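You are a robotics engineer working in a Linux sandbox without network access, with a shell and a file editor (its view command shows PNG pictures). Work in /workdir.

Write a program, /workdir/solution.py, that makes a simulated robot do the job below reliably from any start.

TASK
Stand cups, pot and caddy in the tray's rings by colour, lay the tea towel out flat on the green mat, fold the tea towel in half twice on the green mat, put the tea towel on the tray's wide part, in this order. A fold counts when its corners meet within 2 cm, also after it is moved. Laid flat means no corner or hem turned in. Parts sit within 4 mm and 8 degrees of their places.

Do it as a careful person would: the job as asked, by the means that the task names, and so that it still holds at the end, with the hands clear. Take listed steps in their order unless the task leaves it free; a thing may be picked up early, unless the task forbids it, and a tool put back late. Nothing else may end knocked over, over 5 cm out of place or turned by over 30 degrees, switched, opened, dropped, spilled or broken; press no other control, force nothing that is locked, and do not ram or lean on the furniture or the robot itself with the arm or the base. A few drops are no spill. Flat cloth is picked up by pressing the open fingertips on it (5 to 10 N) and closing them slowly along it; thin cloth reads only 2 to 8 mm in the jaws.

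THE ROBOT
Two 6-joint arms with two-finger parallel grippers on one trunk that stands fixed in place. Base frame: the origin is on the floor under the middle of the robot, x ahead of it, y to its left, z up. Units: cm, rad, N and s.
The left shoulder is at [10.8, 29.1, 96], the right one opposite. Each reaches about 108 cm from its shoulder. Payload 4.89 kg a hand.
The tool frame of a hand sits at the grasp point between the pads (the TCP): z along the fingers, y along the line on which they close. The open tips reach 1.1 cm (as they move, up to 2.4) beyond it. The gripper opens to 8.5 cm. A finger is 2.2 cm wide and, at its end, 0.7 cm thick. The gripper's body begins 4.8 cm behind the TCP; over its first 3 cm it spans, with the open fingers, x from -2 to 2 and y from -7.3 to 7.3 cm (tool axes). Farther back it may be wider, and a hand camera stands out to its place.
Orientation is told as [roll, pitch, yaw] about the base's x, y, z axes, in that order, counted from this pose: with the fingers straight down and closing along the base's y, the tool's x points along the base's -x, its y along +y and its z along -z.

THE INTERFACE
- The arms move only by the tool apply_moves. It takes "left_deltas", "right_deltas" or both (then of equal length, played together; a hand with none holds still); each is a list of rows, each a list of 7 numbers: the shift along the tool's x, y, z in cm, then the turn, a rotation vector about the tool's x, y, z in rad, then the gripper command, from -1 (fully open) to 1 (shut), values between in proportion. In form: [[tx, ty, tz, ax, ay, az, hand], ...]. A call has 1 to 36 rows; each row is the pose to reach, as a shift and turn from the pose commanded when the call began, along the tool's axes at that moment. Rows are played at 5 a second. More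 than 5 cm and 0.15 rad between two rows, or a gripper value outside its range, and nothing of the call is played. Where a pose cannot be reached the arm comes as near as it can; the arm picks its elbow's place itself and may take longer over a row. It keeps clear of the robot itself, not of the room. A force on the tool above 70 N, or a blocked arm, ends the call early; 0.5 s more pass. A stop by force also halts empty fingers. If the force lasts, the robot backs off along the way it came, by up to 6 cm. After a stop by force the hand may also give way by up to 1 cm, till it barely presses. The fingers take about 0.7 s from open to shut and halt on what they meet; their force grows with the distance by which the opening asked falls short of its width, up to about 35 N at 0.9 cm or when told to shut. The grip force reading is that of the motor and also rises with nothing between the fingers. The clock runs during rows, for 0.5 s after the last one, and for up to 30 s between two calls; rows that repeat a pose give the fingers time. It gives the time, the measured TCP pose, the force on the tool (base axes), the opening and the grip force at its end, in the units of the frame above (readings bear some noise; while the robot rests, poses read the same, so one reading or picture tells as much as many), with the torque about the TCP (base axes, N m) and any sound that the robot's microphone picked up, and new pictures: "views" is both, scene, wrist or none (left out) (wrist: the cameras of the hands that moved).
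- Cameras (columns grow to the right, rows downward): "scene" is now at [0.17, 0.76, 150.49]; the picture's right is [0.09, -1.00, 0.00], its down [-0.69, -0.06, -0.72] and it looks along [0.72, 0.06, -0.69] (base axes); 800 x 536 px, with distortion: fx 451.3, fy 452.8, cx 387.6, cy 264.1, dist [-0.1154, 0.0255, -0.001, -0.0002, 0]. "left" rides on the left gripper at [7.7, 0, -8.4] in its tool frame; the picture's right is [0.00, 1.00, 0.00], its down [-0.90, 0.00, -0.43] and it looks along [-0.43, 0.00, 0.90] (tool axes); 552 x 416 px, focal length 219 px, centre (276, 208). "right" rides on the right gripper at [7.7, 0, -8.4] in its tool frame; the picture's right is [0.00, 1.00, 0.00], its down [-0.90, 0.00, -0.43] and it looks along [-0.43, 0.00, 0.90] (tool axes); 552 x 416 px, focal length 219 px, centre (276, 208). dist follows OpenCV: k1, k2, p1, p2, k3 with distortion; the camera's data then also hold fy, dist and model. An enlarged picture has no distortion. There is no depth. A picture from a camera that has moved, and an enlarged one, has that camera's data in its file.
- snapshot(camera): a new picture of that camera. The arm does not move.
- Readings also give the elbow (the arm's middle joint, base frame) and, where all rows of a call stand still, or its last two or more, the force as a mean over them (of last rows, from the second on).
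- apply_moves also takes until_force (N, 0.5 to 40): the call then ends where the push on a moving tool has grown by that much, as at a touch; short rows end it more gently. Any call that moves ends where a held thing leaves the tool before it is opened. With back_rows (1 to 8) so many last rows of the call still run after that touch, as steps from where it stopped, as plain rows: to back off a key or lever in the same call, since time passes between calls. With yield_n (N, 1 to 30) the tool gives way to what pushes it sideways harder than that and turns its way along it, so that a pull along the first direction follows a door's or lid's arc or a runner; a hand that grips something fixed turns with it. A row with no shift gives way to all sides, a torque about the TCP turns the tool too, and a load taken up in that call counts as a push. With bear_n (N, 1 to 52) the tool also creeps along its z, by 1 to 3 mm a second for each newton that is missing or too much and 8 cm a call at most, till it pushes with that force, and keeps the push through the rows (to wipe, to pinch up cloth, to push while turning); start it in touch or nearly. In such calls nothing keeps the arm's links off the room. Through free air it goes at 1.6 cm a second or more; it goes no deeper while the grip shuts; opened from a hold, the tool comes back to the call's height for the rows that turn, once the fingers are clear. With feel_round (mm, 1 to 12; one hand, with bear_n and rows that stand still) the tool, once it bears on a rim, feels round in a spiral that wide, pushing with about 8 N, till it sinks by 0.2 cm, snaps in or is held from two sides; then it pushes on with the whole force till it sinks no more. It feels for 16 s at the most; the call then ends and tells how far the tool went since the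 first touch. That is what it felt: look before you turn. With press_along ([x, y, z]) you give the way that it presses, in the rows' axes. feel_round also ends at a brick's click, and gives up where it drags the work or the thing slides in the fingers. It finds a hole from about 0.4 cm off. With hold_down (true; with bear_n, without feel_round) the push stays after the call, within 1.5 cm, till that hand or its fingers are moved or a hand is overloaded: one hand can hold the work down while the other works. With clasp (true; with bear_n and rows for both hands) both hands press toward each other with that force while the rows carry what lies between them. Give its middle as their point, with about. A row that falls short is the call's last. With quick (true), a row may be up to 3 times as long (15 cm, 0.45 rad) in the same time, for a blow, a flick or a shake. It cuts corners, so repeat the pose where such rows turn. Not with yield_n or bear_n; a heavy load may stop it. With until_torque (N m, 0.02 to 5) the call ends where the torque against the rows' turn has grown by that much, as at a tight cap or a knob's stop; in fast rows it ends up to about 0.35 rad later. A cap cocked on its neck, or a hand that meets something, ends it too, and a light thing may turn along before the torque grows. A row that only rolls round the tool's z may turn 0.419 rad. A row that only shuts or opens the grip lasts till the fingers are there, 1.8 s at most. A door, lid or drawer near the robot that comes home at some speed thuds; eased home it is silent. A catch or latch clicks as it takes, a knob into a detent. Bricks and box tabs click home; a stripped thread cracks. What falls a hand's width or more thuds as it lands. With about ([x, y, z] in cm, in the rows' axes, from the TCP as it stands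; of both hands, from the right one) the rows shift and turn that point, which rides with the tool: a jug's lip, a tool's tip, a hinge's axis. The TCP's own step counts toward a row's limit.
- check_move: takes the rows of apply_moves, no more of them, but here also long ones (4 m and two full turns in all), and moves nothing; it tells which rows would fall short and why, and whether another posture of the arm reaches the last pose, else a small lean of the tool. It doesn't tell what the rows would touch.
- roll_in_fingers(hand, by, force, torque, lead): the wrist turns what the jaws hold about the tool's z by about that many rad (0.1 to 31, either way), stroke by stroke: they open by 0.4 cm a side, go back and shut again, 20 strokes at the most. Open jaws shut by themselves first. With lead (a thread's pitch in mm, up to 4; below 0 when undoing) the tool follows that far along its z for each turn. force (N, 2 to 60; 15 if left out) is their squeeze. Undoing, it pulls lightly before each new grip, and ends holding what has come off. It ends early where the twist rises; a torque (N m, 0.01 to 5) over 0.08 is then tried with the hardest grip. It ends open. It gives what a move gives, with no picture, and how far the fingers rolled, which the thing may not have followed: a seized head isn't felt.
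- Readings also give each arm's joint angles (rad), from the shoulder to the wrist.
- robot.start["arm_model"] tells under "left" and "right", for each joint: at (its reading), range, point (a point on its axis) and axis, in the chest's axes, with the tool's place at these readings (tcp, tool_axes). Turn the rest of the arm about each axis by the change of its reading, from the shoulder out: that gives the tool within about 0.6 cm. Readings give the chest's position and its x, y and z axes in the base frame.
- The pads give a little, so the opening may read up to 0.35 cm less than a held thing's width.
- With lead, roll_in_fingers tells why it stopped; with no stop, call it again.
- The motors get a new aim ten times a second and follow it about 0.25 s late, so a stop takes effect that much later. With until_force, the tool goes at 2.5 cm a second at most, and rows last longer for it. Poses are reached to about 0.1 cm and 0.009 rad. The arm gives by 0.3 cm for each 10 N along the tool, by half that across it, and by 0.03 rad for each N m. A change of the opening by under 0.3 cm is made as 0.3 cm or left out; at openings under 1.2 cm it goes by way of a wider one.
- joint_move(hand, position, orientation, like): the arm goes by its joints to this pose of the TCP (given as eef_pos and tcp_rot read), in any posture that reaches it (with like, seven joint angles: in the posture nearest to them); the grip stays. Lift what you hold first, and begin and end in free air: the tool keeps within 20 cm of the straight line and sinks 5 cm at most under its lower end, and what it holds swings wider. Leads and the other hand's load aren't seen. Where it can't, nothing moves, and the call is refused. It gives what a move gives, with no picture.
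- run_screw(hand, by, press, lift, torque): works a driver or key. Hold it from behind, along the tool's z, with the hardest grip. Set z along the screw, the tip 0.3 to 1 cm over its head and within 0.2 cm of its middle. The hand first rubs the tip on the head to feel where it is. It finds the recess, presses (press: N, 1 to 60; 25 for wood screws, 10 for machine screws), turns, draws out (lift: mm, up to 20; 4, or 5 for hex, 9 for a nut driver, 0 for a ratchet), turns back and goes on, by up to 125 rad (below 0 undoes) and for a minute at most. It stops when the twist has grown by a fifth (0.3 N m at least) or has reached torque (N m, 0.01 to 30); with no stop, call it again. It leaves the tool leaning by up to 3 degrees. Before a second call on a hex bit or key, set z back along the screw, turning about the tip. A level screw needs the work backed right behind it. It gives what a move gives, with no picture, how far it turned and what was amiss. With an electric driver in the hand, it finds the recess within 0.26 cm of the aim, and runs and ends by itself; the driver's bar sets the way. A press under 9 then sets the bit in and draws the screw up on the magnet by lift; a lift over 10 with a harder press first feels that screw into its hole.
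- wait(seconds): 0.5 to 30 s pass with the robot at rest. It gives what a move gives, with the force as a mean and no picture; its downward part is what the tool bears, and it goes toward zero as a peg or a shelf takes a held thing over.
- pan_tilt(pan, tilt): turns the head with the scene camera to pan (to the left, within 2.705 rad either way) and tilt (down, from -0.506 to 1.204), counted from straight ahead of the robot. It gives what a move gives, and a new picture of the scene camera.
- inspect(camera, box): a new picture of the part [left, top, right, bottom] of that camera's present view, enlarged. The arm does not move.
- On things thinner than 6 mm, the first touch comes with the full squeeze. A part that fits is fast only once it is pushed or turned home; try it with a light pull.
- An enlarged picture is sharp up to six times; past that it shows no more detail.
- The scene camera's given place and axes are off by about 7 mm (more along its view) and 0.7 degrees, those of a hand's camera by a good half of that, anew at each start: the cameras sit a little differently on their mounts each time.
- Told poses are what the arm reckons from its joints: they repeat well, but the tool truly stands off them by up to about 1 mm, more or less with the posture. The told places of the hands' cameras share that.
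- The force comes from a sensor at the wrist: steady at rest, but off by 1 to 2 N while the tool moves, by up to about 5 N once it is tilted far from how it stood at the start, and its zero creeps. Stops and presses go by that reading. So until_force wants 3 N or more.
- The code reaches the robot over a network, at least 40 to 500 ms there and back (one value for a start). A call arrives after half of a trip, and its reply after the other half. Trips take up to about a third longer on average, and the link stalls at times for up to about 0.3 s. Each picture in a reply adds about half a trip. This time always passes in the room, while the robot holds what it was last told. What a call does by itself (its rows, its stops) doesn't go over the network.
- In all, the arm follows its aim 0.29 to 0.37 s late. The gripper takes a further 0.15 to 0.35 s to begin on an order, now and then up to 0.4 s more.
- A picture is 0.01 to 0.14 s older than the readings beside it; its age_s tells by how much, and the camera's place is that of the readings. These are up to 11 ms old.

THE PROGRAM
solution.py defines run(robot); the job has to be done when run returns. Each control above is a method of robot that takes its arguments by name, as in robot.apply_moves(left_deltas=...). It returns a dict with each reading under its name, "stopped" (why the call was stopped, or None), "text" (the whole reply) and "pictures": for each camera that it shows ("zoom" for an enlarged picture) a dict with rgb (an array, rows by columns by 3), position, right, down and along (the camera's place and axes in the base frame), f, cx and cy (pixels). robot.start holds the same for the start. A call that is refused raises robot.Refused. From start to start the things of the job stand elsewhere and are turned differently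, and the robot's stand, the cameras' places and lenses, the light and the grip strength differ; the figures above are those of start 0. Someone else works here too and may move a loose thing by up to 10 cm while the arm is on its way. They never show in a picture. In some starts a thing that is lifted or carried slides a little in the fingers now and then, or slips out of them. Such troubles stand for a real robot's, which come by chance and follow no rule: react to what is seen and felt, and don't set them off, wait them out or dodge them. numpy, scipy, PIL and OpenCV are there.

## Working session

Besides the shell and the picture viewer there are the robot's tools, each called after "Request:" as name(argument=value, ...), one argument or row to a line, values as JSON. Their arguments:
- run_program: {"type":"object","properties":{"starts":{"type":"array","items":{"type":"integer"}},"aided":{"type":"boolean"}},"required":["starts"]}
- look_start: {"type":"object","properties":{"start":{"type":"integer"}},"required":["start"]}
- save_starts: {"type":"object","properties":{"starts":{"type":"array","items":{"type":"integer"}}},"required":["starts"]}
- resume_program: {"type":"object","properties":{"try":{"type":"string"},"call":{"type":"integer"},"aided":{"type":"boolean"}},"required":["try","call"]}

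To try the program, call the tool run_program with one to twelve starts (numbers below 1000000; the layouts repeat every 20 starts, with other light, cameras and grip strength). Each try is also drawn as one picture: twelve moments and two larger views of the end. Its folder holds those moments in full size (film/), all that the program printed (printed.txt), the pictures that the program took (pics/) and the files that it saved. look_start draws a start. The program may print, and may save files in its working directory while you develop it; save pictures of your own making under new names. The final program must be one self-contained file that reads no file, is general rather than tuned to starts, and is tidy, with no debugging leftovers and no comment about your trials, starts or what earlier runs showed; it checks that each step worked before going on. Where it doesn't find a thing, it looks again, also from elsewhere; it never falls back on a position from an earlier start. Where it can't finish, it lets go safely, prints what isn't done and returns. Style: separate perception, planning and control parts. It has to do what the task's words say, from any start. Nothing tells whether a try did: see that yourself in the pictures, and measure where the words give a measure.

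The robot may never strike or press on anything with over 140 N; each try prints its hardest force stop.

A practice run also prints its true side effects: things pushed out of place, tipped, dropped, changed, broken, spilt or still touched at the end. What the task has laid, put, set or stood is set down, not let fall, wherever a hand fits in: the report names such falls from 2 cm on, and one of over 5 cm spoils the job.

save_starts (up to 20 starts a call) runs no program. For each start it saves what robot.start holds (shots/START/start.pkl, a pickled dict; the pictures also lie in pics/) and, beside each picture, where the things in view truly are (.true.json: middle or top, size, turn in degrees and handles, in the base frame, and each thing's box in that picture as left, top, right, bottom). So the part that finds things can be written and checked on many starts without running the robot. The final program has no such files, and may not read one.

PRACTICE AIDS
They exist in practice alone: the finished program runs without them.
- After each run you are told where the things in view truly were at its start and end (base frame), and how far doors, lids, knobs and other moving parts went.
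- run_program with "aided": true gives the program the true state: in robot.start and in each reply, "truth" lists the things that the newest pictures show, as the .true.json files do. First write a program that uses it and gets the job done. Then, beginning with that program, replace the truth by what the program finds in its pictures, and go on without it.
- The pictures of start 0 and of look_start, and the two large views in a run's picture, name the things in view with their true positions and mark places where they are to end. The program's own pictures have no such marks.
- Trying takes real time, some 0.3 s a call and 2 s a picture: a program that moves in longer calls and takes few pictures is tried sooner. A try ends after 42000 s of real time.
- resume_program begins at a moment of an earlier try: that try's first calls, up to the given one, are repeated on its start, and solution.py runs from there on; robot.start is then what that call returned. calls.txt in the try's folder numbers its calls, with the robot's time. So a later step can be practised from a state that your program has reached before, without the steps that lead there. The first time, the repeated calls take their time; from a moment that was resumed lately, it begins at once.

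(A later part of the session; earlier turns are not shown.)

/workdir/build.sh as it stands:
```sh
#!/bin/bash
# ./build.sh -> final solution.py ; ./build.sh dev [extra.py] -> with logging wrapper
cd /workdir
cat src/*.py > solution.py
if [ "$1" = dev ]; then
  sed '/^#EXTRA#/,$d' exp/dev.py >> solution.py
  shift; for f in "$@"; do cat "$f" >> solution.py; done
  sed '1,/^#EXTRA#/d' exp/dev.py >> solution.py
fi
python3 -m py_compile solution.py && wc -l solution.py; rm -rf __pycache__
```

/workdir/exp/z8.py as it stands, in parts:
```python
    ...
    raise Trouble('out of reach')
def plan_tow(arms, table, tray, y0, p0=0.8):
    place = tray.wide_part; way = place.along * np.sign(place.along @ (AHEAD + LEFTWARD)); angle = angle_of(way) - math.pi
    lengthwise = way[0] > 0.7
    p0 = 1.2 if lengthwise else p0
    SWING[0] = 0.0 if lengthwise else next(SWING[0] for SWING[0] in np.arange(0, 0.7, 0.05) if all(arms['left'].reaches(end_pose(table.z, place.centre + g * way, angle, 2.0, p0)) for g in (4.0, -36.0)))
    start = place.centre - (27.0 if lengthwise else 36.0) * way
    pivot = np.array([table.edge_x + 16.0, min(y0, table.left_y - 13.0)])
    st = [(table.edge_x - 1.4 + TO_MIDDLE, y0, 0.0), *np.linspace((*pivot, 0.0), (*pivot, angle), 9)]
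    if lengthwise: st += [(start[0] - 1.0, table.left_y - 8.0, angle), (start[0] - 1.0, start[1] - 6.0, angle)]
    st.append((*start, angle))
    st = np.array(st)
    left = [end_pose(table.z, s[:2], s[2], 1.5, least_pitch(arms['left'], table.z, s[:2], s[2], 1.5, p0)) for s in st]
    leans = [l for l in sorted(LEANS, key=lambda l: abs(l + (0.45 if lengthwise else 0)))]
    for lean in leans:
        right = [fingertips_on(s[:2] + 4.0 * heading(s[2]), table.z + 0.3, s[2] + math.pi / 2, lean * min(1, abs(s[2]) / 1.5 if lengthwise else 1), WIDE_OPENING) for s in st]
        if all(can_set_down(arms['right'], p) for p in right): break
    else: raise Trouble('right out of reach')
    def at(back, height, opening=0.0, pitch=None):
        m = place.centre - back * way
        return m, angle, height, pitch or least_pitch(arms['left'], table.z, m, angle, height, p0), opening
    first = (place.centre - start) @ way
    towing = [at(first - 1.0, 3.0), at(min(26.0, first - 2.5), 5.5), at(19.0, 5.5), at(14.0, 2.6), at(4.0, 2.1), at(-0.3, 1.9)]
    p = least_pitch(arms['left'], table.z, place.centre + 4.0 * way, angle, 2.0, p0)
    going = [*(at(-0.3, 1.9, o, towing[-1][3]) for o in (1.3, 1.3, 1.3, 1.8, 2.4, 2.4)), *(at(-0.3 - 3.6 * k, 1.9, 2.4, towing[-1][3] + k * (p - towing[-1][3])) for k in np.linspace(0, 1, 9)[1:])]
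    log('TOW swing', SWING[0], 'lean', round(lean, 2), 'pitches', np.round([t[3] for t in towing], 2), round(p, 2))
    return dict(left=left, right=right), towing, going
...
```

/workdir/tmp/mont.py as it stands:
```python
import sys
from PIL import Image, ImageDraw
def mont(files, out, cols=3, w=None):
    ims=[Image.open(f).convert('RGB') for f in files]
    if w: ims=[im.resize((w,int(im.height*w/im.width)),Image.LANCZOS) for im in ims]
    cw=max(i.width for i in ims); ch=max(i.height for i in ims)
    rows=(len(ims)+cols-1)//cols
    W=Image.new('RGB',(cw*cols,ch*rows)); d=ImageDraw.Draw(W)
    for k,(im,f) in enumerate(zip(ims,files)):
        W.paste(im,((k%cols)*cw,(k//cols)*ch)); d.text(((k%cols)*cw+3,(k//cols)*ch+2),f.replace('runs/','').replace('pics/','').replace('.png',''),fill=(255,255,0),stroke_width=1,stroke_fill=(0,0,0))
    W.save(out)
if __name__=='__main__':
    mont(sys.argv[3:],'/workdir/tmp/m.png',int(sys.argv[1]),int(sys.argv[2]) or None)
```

```bash
cd /workdir; sed -i 's/y0, p0=0.8):/y0, p0=0.95):/' exp/z8.py; python3 tmp/t_z8.py | sed 's/^\([0-9]*\) TOW[^|]*|/\1/' | cut -c1-140 | sed -n '3p;8p;9p;18p'; ./build.sh dev exp/z8.py
```

```text
2 TOW swing 0.15000000000000002 lean 0.4 pitches [0.95 0.95 0.95 0.95 0.95 0.95] 0.95 | : t45 lean0.90 gap6 low0.7 room1.5 sill8.2
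7 TOW swing 0.25 lean 0.45 pitches [0.95 0.95 0.95 0.95 0.95 0.95] 0.95 | : t45 lean0.92 gap6 low0.7 room0.3 sill8.8
8 TOW swing 0.2 lean 0.4 pitches [0.95 0.95 0.95 0.95 0.95 0.95] 0.95 | : t45 lean0.91 gap6 low0.7 room0.9 sill8.9
17 TOW swing 0.0 lean -0.45 pitches [1.2  1.2  1.24 1.4  1.76 1.92] 2.12 | : t49 lean0.87 gap3 low0.3 room2.9 sill4.3
2727 solution.py
```

Request:
resume_program(
  try="037_start37",
  call=161,
  aided=true,
)

```text
start 37: the program ran to its end; ended at 520 s after 40 calls; force stops 0; side effects: none; picture: runs/040_start37/film.png
truly, at the start (base frame, cm): tea tray middle [95.8, 24.4, 73.0], turned -92.0 degrees; small tea cup middle [70.5, 5.3, 74.6], turned -90.0 degrees; small tea cup middle [90.5, 3.4, 74.6], turned -65.0 degrees; sugar pot middle [62.7, 5.6, 74.8], turned -92.0 degrees; tea caddy middle [81.2, 3.5, 74.8], turned 44.0 degrees; tea towel middle [63.9, 26.6, 74.1], its own corners [[61.7, 40.2, 72.1], [57.3, 31.6, 72.1], [70.2, 13.3, 72.2], [72.6, 16.9, 72.1]], 24% lying open; green mat top [84.0, -25.2, 72.0], turned -90.0 degrees; tray's wide part top [95.7, 20.7, 72.6], turned -92.0 degrees
truly, at the end (base frame, cm): tea tray middle [95.9, 24.4, 73.0], turned -92.0 degrees; small tea cup middle [92.7, 34.6, 75.2], turned -90.0 degrees; small tea cup middle [85.9, 34.8, 75.2], turned -65.0 degrees; sugar pot middle [99.5, 34.5, 75.4], turned -93.0 degrees; tea caddy middle [106.4, 34.2, 75.4], turned 35.0 degrees; tea towel middle [100.5, 20.1, 73.2], its own corners [[90.2, 13.4, 73.2], [89.9, 13.6, 72.9], [89.8, 13.2, 72.7], [90.3, 14.0, 73.3]], 25% lying open; green mat top [84.0, -25.2, 72.0], turned -90.0 degrees; tray's wide part top [95.7, 20.7, 72.6], turned -92.0 degrees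; folded yellow t-shirt middle [68.8, -71.4, 75.1], turned 1.0 degrees; folded yellow t-shirt middle [68.5, -71.6, 73.0], turned -1.0 degrees
```

```bash
cd /workdir; cut -c1-250 runs/040_start37/log.txt | grep -v " pic "| tail -42; python3 tmp/mont.py 3 640 $(ls runs/040_start37/pics/*zoom.png | sort -V | tail -9)
```

```text
STAGE grip_closed_end after call 3
  4 real    6 t 421.1 n21 l [66.07, -11.14, 77.15] [-0.   -0.01 -0.01] F[-1.3, 0.6, 0.0] w8.0 g0.1 
  5 real    8 t 423.3 n6 l [66.06, -11.17, 73.92] [ 0.01  0.   -0.01] F[-1.5, 0.3, -0.4] w8.0 g0.0 
  6 real   38 t 429.6 n26 l [60.5, -11.11, 73.65] [-0.01  0.    1.57] F[1.4, -0.3, 5.0] w8.11 g1.9 
  7 real   45 t 431.8 n6 l [60.44, -11.16, 84.76] [-0.    0.    1.57] F[-0.6, -0.3, -0.9] w8.0 g0.0 
  8 real   48 t 436.4 n18 l [62.98, 23.67, 96.05] [-0.  -0.  -0.6] F[-0.9, 0.3, -0.5] w8.0 g0.1 r [73.21, -25.38, 114.18] [-0. -0.  0.] F[-0.3, -0.2, -0.5] w4.52 g0.0 
   > look_at_mat top2 area 197 SPREAD [0.6 1.1 0.6 0.6 0.5 0.8]
 10 real   51 t 440.1 n10 r [49.91, -49.98, 103.95] [0. 0. 0.] F[0.2, 0.5, -0.4] w4.52 g0.0 
 11 real   53 t 444.9 n19 l [50.95, -10.13, 87.33] [-0.26 -0.01  1.52] F[-0.2, 1.0, 0.8] w8.5 g0.0 
 12 real   54 t 446.1 n1 l [50.76, -10.94, 87.25] [-0.27 -0.    1.57] F[-0.6, 1.9, 0.4] w8.5 g0.1 
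 13 real   56 t 449.7 n13 l [54.07, -10.92, 70.38] [-1.19  0.    1.57] F[-1.2, 1.6, 6.2] w8.46 g0.0 
 14 real   65 t 454.1 n17 l [53.8, -10.87, 74.83] [-1.19  0.01  1.57] F[0.5, 1.0, 5.7] w8.5 g0.0 
 15 real   81 t 457.8 n13 l [51.62, -10.92, 74.55] [-0.92 -0.    1.57] F[-0.5, 1.9, 4.4] w0.31 g24.7 
   > take_hem (True, [0.31])
SNAP jaws ([[71.0, -3.8, 72.6], [71.6, -4.1, 72.3], [71.4, -3.5, 72.2], [70.8, -4.3, 72.8]], 0.25, 75.4) SPREAD [0.7 1.  0.5 0.6 0.5 0.8]
TOW swing 0.0 lean -0.45 pitches [1.2  1.2  1.24 1.4  1.76 1.96] 2.12
 17 real  110 t 462.9 n17 r [65.05, -10.99, 77.02] [-0.    0.    1.57] F[0.1, 0.3, -0.2] w8.0 g0.0 
 18 real  128 t 465.1 n6 l [52.77, -10.92, 75.76] [-0.37 -0.    1.57] F[-1.0, 0.9, 1.0] w0.31 g24.9 r [65.03, -10.89, 73.93] [0.01 0.   1.57] F[-0.1, 0.2, 0.3] w8.0 g0.4 
 19 real  146 t 467.2 n5 r [65.12, -10.89, 73.63] [-0.    0.    1.57] F[-0.4, -0.5, 7.2] w8.15 g3.4 
 20 real  188 t 473.3 n24 l [68.44, -3.56, 75.69] [-0.37  0.01  0.31] F[-0.4, 0.3, -1.1] w0.31 g25.4 r [72.57, -14.97, 73.85] [0.01 0.37 0.31] F[-0.3, 1.7, 6.1] w8.11 g2.7 
SNAP rigid ([[80.5, -18.0, 72.7], [80.3, -18.5, 72.3], [80.9, -18.2, 72.2], [79.9, -17.9, 72.9]], 0.24, 76.9) SPREAD [0.5 1.  0.6 0.7 0.4 0.7]
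 22 real  233 t 479.1 n22 l [78.36, -10.39, 76.01] [-0.11 -0.01 -1.45] F[-1.2, -0.1, -1.7] w0.31 g24.5 r [67.16, -12.48, 73.9] [ 0.    0.44 -1.44] F[1.0, -1.1, 6.4] w8.15 g2.9 
 23 real  243 t 480.5 n2 l [78.4, -11.71, 75.91] [-0.05  0.   -1.6 ] F[-3.2, -0.3, -0.5] w0.31 g25.3 r [66.95, -11.75, 73.86] [ 0.    0.45 -1.6 ] F[2.6, -2.2, 6.5] w8.15 g3.9 
 24 real  283 t 486.3 n24 l [76.22, 15.18, 75.72] [-0.37 -0.01 -1.6 ] F[-0.1, -0.9, -0.7] w0.31 g25.1 r [63.93, 15.0, 73.84] [-0.    0.45 -1.61] F[-0.2, -3.5, 6.3] w8.15 g2.6 
SNAP rigid ([[58.4, 8.6, 72.7], [58.0, 8.9, 72.2], [58.1, 8.2, 72.2], [58.7, 9.2, 72.9]], 0.23, 76.9) SPREAD [0.5 1.2 0.7 0.7 0.5 0.8]
 26 real  307 t 489.2 n7 l [77.05, 21.15, 75.81] [-0.37  0.   -1.6 ] F[-0.8, -2.1, -2.2] w0.31 g24.4 r [64.78, 20.96, 73.84] [ 0.    0.46 -1.6 ] F[-0.4, -3.7, 6.1] w8.15 g3.1 
 27 real  317 t 490.6 n7 r [64.68, 21.05, 79.11] [-0.    0.46 -1.6 ] F[-0.3, -0.7, -1.1] w7.96 g0.2 stopped in row 4 (right hand): the held thing left the tool; the comma
 28 real  329 t 492.6 n5 r [64.8, 20.92, 88.06] [-0.    0.46 -1.6 ] F[-0.5, -1.0, -1.2] w7.96 g0.1 
 29 real  363 t 497.2 n18 r [49.72, -49.99, 103.87] [ 0.   -0.   -0.01] F[-0.1, 1.0, -0.7] w7.96 g0.0 
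SNAP lined up ([[59.2, 14.5, 72.6], [58.8, 14.9, 72.2], [58.9, 14.2, 72.2], [59.4, 15.1, 72.7]], 0.23, 76.9) SPREAD [0.6 1.  0.6 0.7 0.4 0.6]
 31 real  387 t 501.1 n12 l [84.96, 20.88, 79.79] [-0.33 -0.   -1.6 ] F[-1.9, -1.2, -1.9] w0.31 g24.7 
SNAP tow ([[68.2, 14.3, 72.5], [67.7, 14.6, 72.2], [67.8, 14.0, 72.2], [68.4, 14.9, 72.7]], 0.22, 81.0) SPREAD [0.6 1.1 0.6 0.6 0.5 0.8]
 33 real  406 t 503.9 n7 l [89.61, 20.76, 77.07] [-0.17  0.   -1.6 ] F[-1.6, -0.4, -0.5] w0.31 g25.1 
SNAP tow ([[72.9, 13.9, 72.6], [72.5, 14.2, 72.2], [72.6, 13.5, 72.2], [73.1, 14.4, 72.7]], 0.22, 78.2) SPREAD [0.5 1.  0.5 0.7 0.5 0.6]
 35 real  437 t 508.3 n14 l [102.59, 20.24, 76.11] [ 0.39  0.   -1.6 ] F[-1.5, 1.9, 0.9] w0.31 g24.6 
SNAP tow ([[87.1, 13.5, 73.2], [86.7, 13.8, 72.9], [86.6, 13.4, 72.7], [87.1, 14.2, 73.3]], 0.21, 78.1) SPREAD [0.5 0.9 0.7 0.4 0.5 0.6]
 37 real  469 t 512.5 n14 l [104.78, 20.21, 75.73] [ 0.55  0.   -1.6 ] F[-3.2, 1.3, 7.4] w2.5 g0.1 
 38 real  479 t 514.7 n6 l [104.79, 20.26, 84.74] [ 0.55  0.   -1.6 ] F[-0.6, 1.8, 2.2] w2.42 g0.2 
 39 real  481 t 519.1 n17 l [90.91, 21.35, 100.62] [-0.03 -0.12  0.01] F[-0.8, -0.2, 0.3] w8.5 g0.1 
   > look_at_wide_part TRAY ([[90.2, 13.4, 73.2], [89.9, 13.6, 72.9], [89.8, 13.2, 72.7], [90.3, 14.0, 73.3]], 0.25, 76.1)
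   > look_at_wide_part top3 area 274 [99.48 20.38] d[18.36 18.63] b[14.36 14.77] skew 0.0 dir 88 mf 0.4 lack [ 0.2 -0.4 -0.   0.1] SPREAD [0.4 0.9 0.6 0.4 0.4 0.6]
END real 482
```

View /workdir/tmp/m.png

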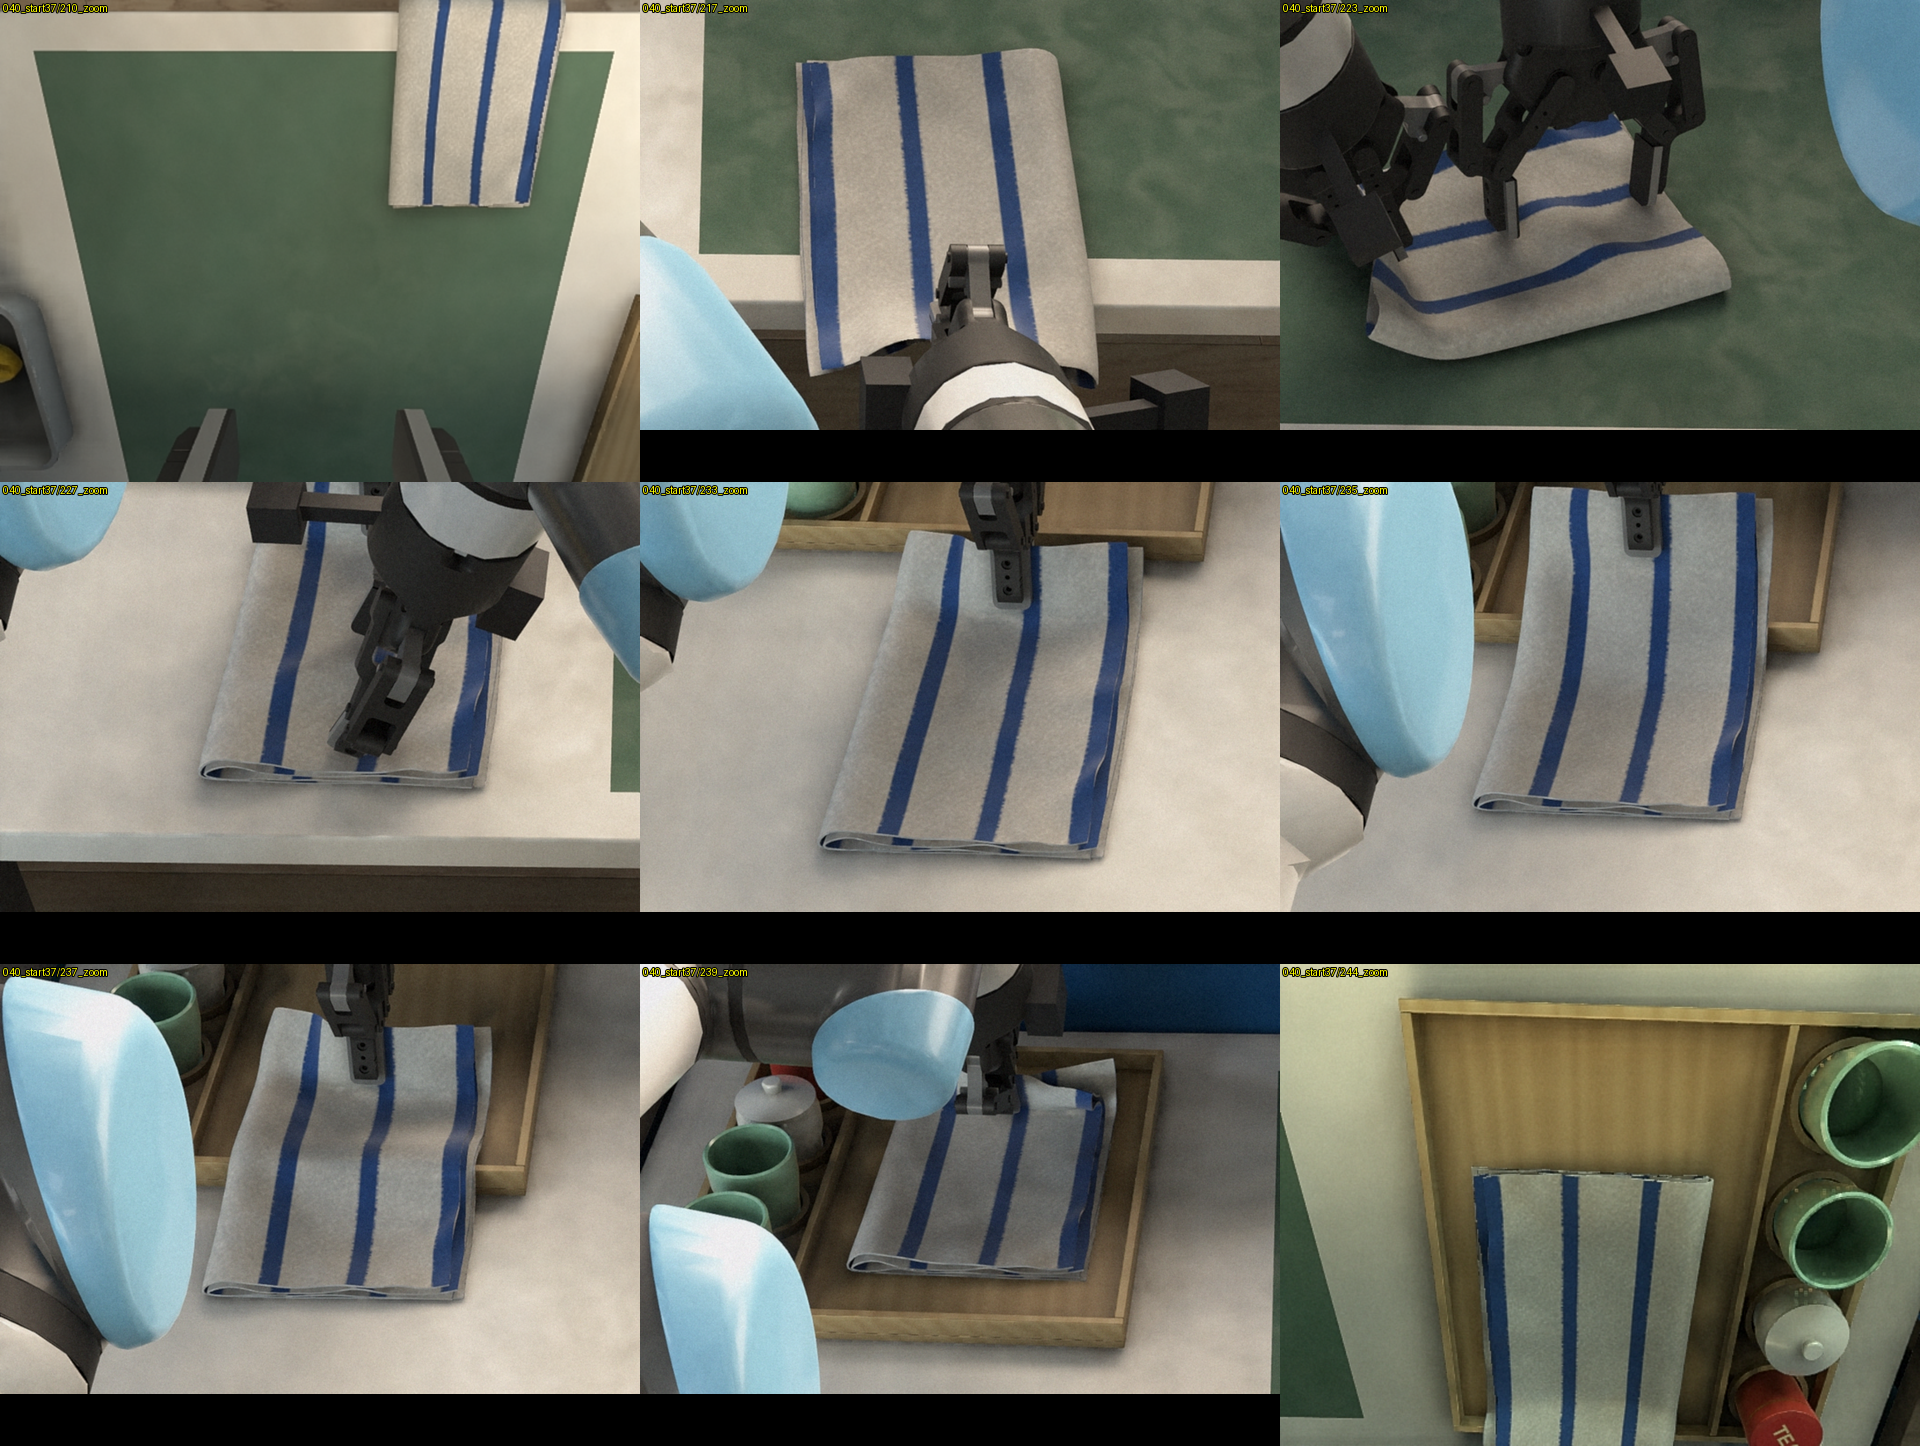

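```bash
cd /workdir
cat tmp/sub.py; grep -n "left the tool" -B2 runs/038_start63/log.txt | cut -c1-210 | head -24; cat src/26_things.py
```

```text
def sub(p, *pairs):
    s=open(p).read()
    for a,b in pairs:
        assert s.count(a)==1, (p,a,s.count(a))
        s=s.replace(a,b)
    open(p,'w').write(s)
def cut(p, first, nxt, new=''):
    s=open(p).read(); i=s.index(first); j=s.index(nxt,i) if nxt else len(s)
    open(p,'w').write(s[:i]+new+s[j:])
210-145 real  937 t 325.7 n6 l [71.5, 5.47, 73.8] [-0.   -0.01 -1.61] F[0.7, -0.2, 0.7] w8.03 g0.0 r [69.86, -33.6, 73.74] [-0.   -0.    1.53] F[0.1, -0.2, -0.4] w8.03 g0.1 
211-146 real  951 t 331.2 n24 l [54.79, 4.04, 73.41] [ 0.01  0.   -1.58] F[2.0, 0.5, 4.7] w8.16 g1.9 r [54.78, -34.93, 73.37] [0.   0.01 1.56] F[2.7, -0.3, 5.7] w8.11 g2.9 
212:147 real  953 t 332.4 n6 l [54.77, 4.04, 78.35] [ 0.    0.   -1.58] F[0.9, 0.1, -0.7] w8.03 g0.1 r [54.78, -34.94, 78.24] [0.01 0.01 1.56] F[-0.1, -1.2, -1.4] w8.03 g0.0 stopped in row 3 (right hand): the h
213:PRINT Looking again: stopped in row 3 (right hand): the held thing left the tool; the commanded pose is now the measured one.
--
249-171 real 1082 t 391.7 n6 l [66.11, 4.92, 73.69] [ 0.    0.   -1.59] F[1.1, 0.8, 0.1] w8.03 g0.0 r [65.24, -34.97, 73.81] [0.   0.   1.54] F[-0.4, -1.3, -1.3] w8.01 g0.0 
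250-172 real 1110 t 396.3 n20 l [54.83, 4.56, 73.41] [ 0.    0.   -1.57] F[2.2, 0.6, 5.9] w8.16 g1.9 r [54.83, -35.53, 73.33] [-0.01 -0.01  1.57] F[1.9, -1.0, 6.0] w8.11 g2.9 
251:173 real 1113 t 397.5 n6 l [54.72, 4.56, 78.29] [ 0.    0.   -1.57] F[1.0, 0.3, -0.9] w8.03 g0.1 r [54.73, -35.54, 78.26] [ 0.   -0.01  1.57] F[0.3, -1.1, -1.6] w8.01 g0.1 stopped in row 3 (right hand): the
252:PRINT Looking again: stopped in row 3 (right hand): the held thing left the tool; the commanded pose is now the measured one.
--
288-197 real 1304 t 456.8 n6 l [66.32, 5.02, 73.77] [ 0.  -0.  -1.6] F[0.8, 1.0, -0.4] w7.96 g0.0 r [65.42, -35.04, 73.74] [ 0.01 -0.    1.54] F[-0.1, -0.5, -0.3] w8.09 g0.1 
289-198 real 1325 t 461.5 n20 l [54.87, 4.55, 73.43] [ 0.01  0.01 -1.57] F[2.6, 1.2, 5.8] w8.11 g2.4 r [54.9, -35.52, 73.41] [-0.01  0.    1.57] F[2.4, -0.4, 5.8] w7.88 g3.0 
290:199 real 1331 t 462.8 n6 l [54.74, 4.55, 77.58] [ 0.    0.01 -1.57] F[0.7, 0.6, -0.8] w7.96 g0.1 r [54.7, -35.48, 77.69] [-0.01  0.    1.57] F[0.0, -0.7, -1.1] w8.03 g0.0 stopped in row 3 (right hand): the 
--
363-255 real 1642 t 607.2 n6 l [65.34, 0.26, 73.77] [ 0.    0.   -1.56] F[1.0, 0.4, 0.1] w8.09 g0.0 r [65.41, -18.04, 73.78] [-0.01 -0.01  1.57] F[0.1, -1.3, -0.1] w8.01 g0.0 
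364-256 real 1664 t 612.3 n22 l [54.75, 7.77, 73.5] [ 0.   -0.   -1.57] F[2.5, 0.6, 4.2] w8.01 g1.8 r [54.88, -10.42, 73.45] [-0.    0.    1.57] F[2.0, -0.5, 5.5] w8.16 g2.7 
365:257 real 1669 t 613.4 n6 l [54.71, 7.82, 78.46] [ 0.   -0.   -1.57] F[0.5, 0.6, -0.2] w7.93 g0.0 r [54.69, -10.42, 78.39] [0.   0.   1.57] F[0.2, -0.8, -1.6] w8.01 g0.0 stopped in row 3 (right hand): the he
366:PRINT Beginning anew with the towel: stopped in row 3 (right hand): the held thing left the tool; the commanded pose is now the measured one.
--
394-274 real 1764 t 656.5 n6 l [59.25, 7.05, 74.72] [ 0.01  0.   -1.13] F[0.9, 0.8, 0.1] w3.48 g0.2 r [70.49, -18.73, 74.66] [ 0. -0.  2.] F[-0.1, -1.2, -0.9] w3.48 g0.0 
395-275 real 1825 t 665.5 n12 l [59.29, 7.01, 74.77] [ 0.01 -0.   -1.13] F[1.3, -0.2, 8.1] w0.75 g24.0 r [70.53, -18.72, 74.61] [0. 0. 2.] F[-2.1, -1.4, 9.2] w0.31 g3.1 
396:276 real 1833 t 666.9 n14 l [59.54, 6.4, 81.39] [-0.    0.   -1.14] F[1.6, 0.8, -0.9] w0.31 g26.0 r [70.13, -18.18, 81.28] [-0.   -0.01  2.01] F[0.0, -1.1, -1.8] w0.0 g21.0 stopped in row 4 (right hand): th
--
591-412 real 2878 t 1037.1 n6 l [65.33, 0.03, 73.75] [ 0.01  0.   -1.53] F[1.6, 0.8, 0.3] w8.01 g0.1 r [66.04, -17.62, 73.74] [0.   0.   1.61] F[-0.7, -1.4, -1.0] w8.01 g0.0 


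# ======================================================================================
# Perception: cups, pot, caddy and tray
# ======================================================================================

@dataclass(frozen=True)
class Kind:
    """A round thing: its body's profile and the level circles seen on it, as (height, radius)."""
    name: str
    count: int
    has_colour: object
    profile: tuple
    circles: tuple
    height: float

    @property
    def radius(self):
        return max(radius for _, radius in self.profile)

    def outline(self, view, foot):
        return joined([silhouette(view, foot, self.profile, 40)]
                      + [circle(foot + z * UP, radius, round(8 * radius) + 4)
                         for z, radius in self.circles])


CUP = Kind("cup", 2, is_green, ((0, 2.05), (0.6, 2.22), (2, 2.65), (3.5, 2.76), (5.13, 2.8)),
           ((5.13, 2.8), (5.13, 2.48)), 5.2)
POT = Kind("pot", 1, is_white, ((0, 2.33), (0.8, 2.55), (1.7, 2.68), (2.6, 2.72), (4.24, 2.62)),
           ((4.24, 2.62), (5.45, 0.61)), 5.7)
CADDY = Kind("caddy", 1, is_red, ((0, 2.33), (4.9, 2.45), (5.68, 2.45)), ((5.68, 2.45),), 5.7)
KINDS = (CUP, POT, CADDY)


@dataclass(eq=False)
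class Thing:
    kind: Kind
    foot: np.ndarray
    score: float = 0.0


@dataclass
class Tray:
    """The tray; `yaw` points from its rings to its wide part."""
    centre: np.ndarray
    yaw: float
    table_z: float

    HALF, WALL, HEIGHT, FLOOR = 14.2, 0.6, 1.95, 0.6
    RING_ROW, RING_PITCH, RING_HEIGHT, RING_RADII = 10.16, 6.8, 1.32, (2.51, 2.96)
    DIVIDER = (6.17, 6.67)

    @property
    def floor_z(self):
        return self.table_z + self.FLOOR

    @property
    def footprint(self):
        return Rectangle(self.centre, heading(self.yaw), 2 * self.HALF, 2 * self.HALF)

    @property
    def wide_part(self):
        inner, divider = self.HALF - self.WALL, self.DIVIDER[0]
        return Rectangle(self.centre + (inner - divider) / 2 * heading(self.yaw),
                         left_of(heading(self.yaw)), 2 * inner, inner + divider)

    def seat(self, ring):
        """The middle of a ring's floor."""
        ahead = heading(self.yaw)
        return at_height(self.centre - self.RING_ROW * ahead
                         + (ring - 1.5) * self.RING_PITCH * left_of(ahead), self.floor_z)

    def ground_at(self, xy):
        return self.floor_z if self.footprint.margin(xy) > 0 else self.table_z

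    def outline(self, fine=True):
        """The top edges of rings and walls, or only their middle lines."""
        def edges_of(pair):
            return pair if fine else [np.mean(pair)]

        ahead = at_height(heading(self.yaw), 0.0)
        aside = np.cross(UP, ahead)
        top = at_height(self.centre, self.table_z + self.HEIGHT)
        parts = [circle(self.seat(ring) + (self.RING_HEIGHT - self.FLOOR) * UP, radius, 24)
                 for ring in range(4) for radius in edges_of(self.RING_RADII)]
        walls = [(sign * offset * out, run) for out, run in ((ahead, aside), (aside, ahead))
                 for sign in (-1, 1) for offset in edges_of((self.HALF - self.WALL, self.HALF))]
        walls += [(-offset * ahead, aside) for offset in edges_of(self.DIVIDER)]
        stations = np.linspace(-12, 12, 14)[:, None]
        parts += [(top + middle + stations * run, np.tile(run, (14, 1))) for middle, run in walls]
        return joined(parts)


def hidden_by(view, points, things):
    """Which points lie behind any of the things, as a camera sees them."""
    hidden = np.zeros(len(points), bool)
    for thing in things:
        for z in np.arange(0.0, thing.kind.height + 0.6, 1.0) + thing.foot[2]:
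            share = (z - points[:, 2]) / (view.position[2] - points[:, 2])
            crossing = points[:, :2] + share[:, None] * (view.position[:2] - points[:, :2])
            near = np.linalg.norm(crossing - thing.foot[:2], axis=1) < thing.kind.radius + 0.3
            hidden |= near & (share > 0)
    return hidden


def refine_tray(views, tray, things=(), reach=0.8):
    """The tray's exact pose near a guess, and how well it fits (0 to 1)."""
    def posed(pose):
        return Tray(pose[:2], pose[2] / 10, tray.table_z)

    def outline_in(view, pose):
        points, tangents = posed(pose).outline()
        shown = ~hidden_by(view, points, things) & view.project(points)[1]
        return points[shown], tangents[shown]

    def moved(points, pose, change):
        pivot = at_height(pose[:2], 0.0)
        return (points - pivot) @ turn(change[2] / 10 * UP).T + pivot + at_height(change, 0.0)

    def best_near(edge_maps, pose, span, step):
        shifts, options = square_of_shifts(span, step), []
        for twist in np.arange(-span, span + step / 2, step):
            scores = best_agreement(edge_maps, lambda view: outline_in(view, pose + twist * UP),
                                    shifts)
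            options.append((scores.max(), pose + shifts[np.argmax(scores)] + twist * UP))
        return max(options, key=lambda option: option[0])

    edge_maps = [Edges(view, at_height(tray.centre, tray.table_z), 0.05) for view in views]
    pose = best_near(edge_maps, np.r_[tray.centre, 10 * tray.yaw], reach, 0.1)[1]
    pose = fit_outline(edge_maps, outline_in, moved, pose, (0.18, 0.12))
    return posed(pose), best_near(edge_maps, pose, 0.0, 1.0)[0]


def find_tray(views, low, high, z):
    """The tray within a region, or None."""
    tops = [TopView(view, low, high, z + 1.2, 0.5) for view in views]
    wood = np.mean([np.float32(is_wood(top.rgb) & top.seen) for top in tops], axis=0)
    inside, around = disc(27), disc(42) - np.pad(disc(36), 6)
    density = (cv2.filter2D(wood, -1, inside / inside.sum(), borderType=cv2.BORDER_CONSTANT)
               - cv2.filter2D(wood, -1, around / around.sum(), borderType=cv2.BORDER_CONSTANT) / 2)
    centre = tops[0].place(np.unravel_index(np.argmax(density), density.shape))
    edge_maps = [Edges(view, at_height(centre, z), 0.4) for view in views]
    shifts, options = square_of_shifts(4.0, 0.5), []
    for yaw in np.radians(np.arange(0, 360, 3)):
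        outline = Tray(centre, yaw, z).outline(fine=False)
        scores = best_agreement(edge_maps, lambda view: outline, shifts)
        options.append((scores.max(), Tray(centre + shifts[np.argmax(scores), :2], yaw, z)))
    tray, fit = refine_tray(views, max(options, key=lambda option: option[0])[1])
    return tray if fit > 0.35 else None


def ring_kinds(views, tray):
    """The kind of thing whose colour each ring's floor has; None if they don't make the set."""
    votes = np.zeros((4, len(KINDS)))
    for view, ring in itertools.product(views, range(4)):
        colours, seen = view.sample(view.rgb, tray.seat(ring) + square_of_shifts(1.0, 0.5))
        votes[ring] += [(kind.has_colour(colours) & seen).sum() for kind in KINDS]
    kinds = [KINDS[index] for index in np.argmax(votes, axis=1)]
    return kinds if all(kinds.count(kind) == kind.count for kind in KINDS) else None


def colour_share(views, kind, feet):
    """How much of the flank has the kind's colour, if such a thing stood at each foot."""
    matching, shown = np.zeros(len(feet)), np.zeros(len(feet))
    for view in views:
        facing = at_height(view.position - feet, 0.0)
        facing /= np.linalg.norm(facing, axis=1, keepdims=True)
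        aside = np.cross(UP, facing)
        spots = np.array([feet + 1.6 * facing + step * aside + z * UP
                          for step in (-1.2, 0.0, 1.2) for z in (2.0, 3.3)])
        colours, seen = view.sample(view.rgb, spots)
        matching += (kind.has_colour(colours) & seen).sum(axis=0)
        shown += seen.sum(axis=0)
    return matching / np.maximum(shown, 6)


def refine_thing(views, thing, reach, plane=np.eye(3)[:2]):
    """A thing's exact place near a guess, with how well it fits (0 to 1).

    It is looked for along the two directions of plane: over the table, unless told otherwise.
    """
    kind, shifts = thing.kind, square_of_shifts(reach, 0.1)[:, :2] @ plane
    edge_maps = [Edges(view, thing.foot, 0.06) for view in views]
    scores = best_agreement(edge_maps, lambda view: kind.outline(view, thing.foot), shifts)
    foot = fit_outline(edge_maps, kind.outline,
                       lambda points, _, change: points + plane @ change @ plane,
                       thing.foot + shifts[np.argmax(scores)], (0.2, 0.12))
    score = best_agreement(edge_maps, lambda view: kind.outline(view, foot), np.zeros((1, 3)))
    return Thing(kind, foot, float(score[0]))


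def search_kind(views, kind, low, high, tray):
    """Places in a region where a thing of this kind seems to stand, the likeliest first."""
    block = 4.8
    edge_maps = [Edges(view, at_height((low + high) / 2, tray.table_z), 0.22) for view in views]
    shifts, candidates = square_of_shifts(block / 2, 0.3), []
    for xy in itertools.product(*(np.arange(a + block / 2, b, block) for a, b in zip(low, high))):
        middle = at_height(xy, tray.ground_at(xy))
        likely = shifts[colour_share(views, kind, middle + shifts) > 0.45]
        if len(likely):
            scores = best_agreement(edge_maps, lambda view: kind.outline(view, middle), likely)
            candidates.append(Thing(kind, middle + likely[np.argmax(scores)], scores.max()))
    found = []
    for rough in apart(candidates)[:kind.count + 3]:
        foot = at_height(rough.foot, tray.ground_at(rough.foot))
        found.append(refine_thing(views, Thing(kind, foot), 0.5))
    return [thing for thing in apart(found) if thing.score > 0.44]


def apart(things):
    """The things by falling score, without those that overlap a better one."""
    kept = []
    for thing in sorted(things, key=lambda thing: -thing.score):
        if all(distance(thing.foot[:2], other.foot[:2]) > 4.5 for other in kept):
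            kept.append(thing)
    return kept


def find_things(views, low, high, tray):
    """The cups, pot and caddy that stand in a region; some may be missing."""
    found = apart(thing for kind in KINDS for thing in search_kind(views, kind, low, high, tray))
    return [thing for kind in KINDS
            for thing in [other for other in found if other.kind is kind][:kind.count]]
```

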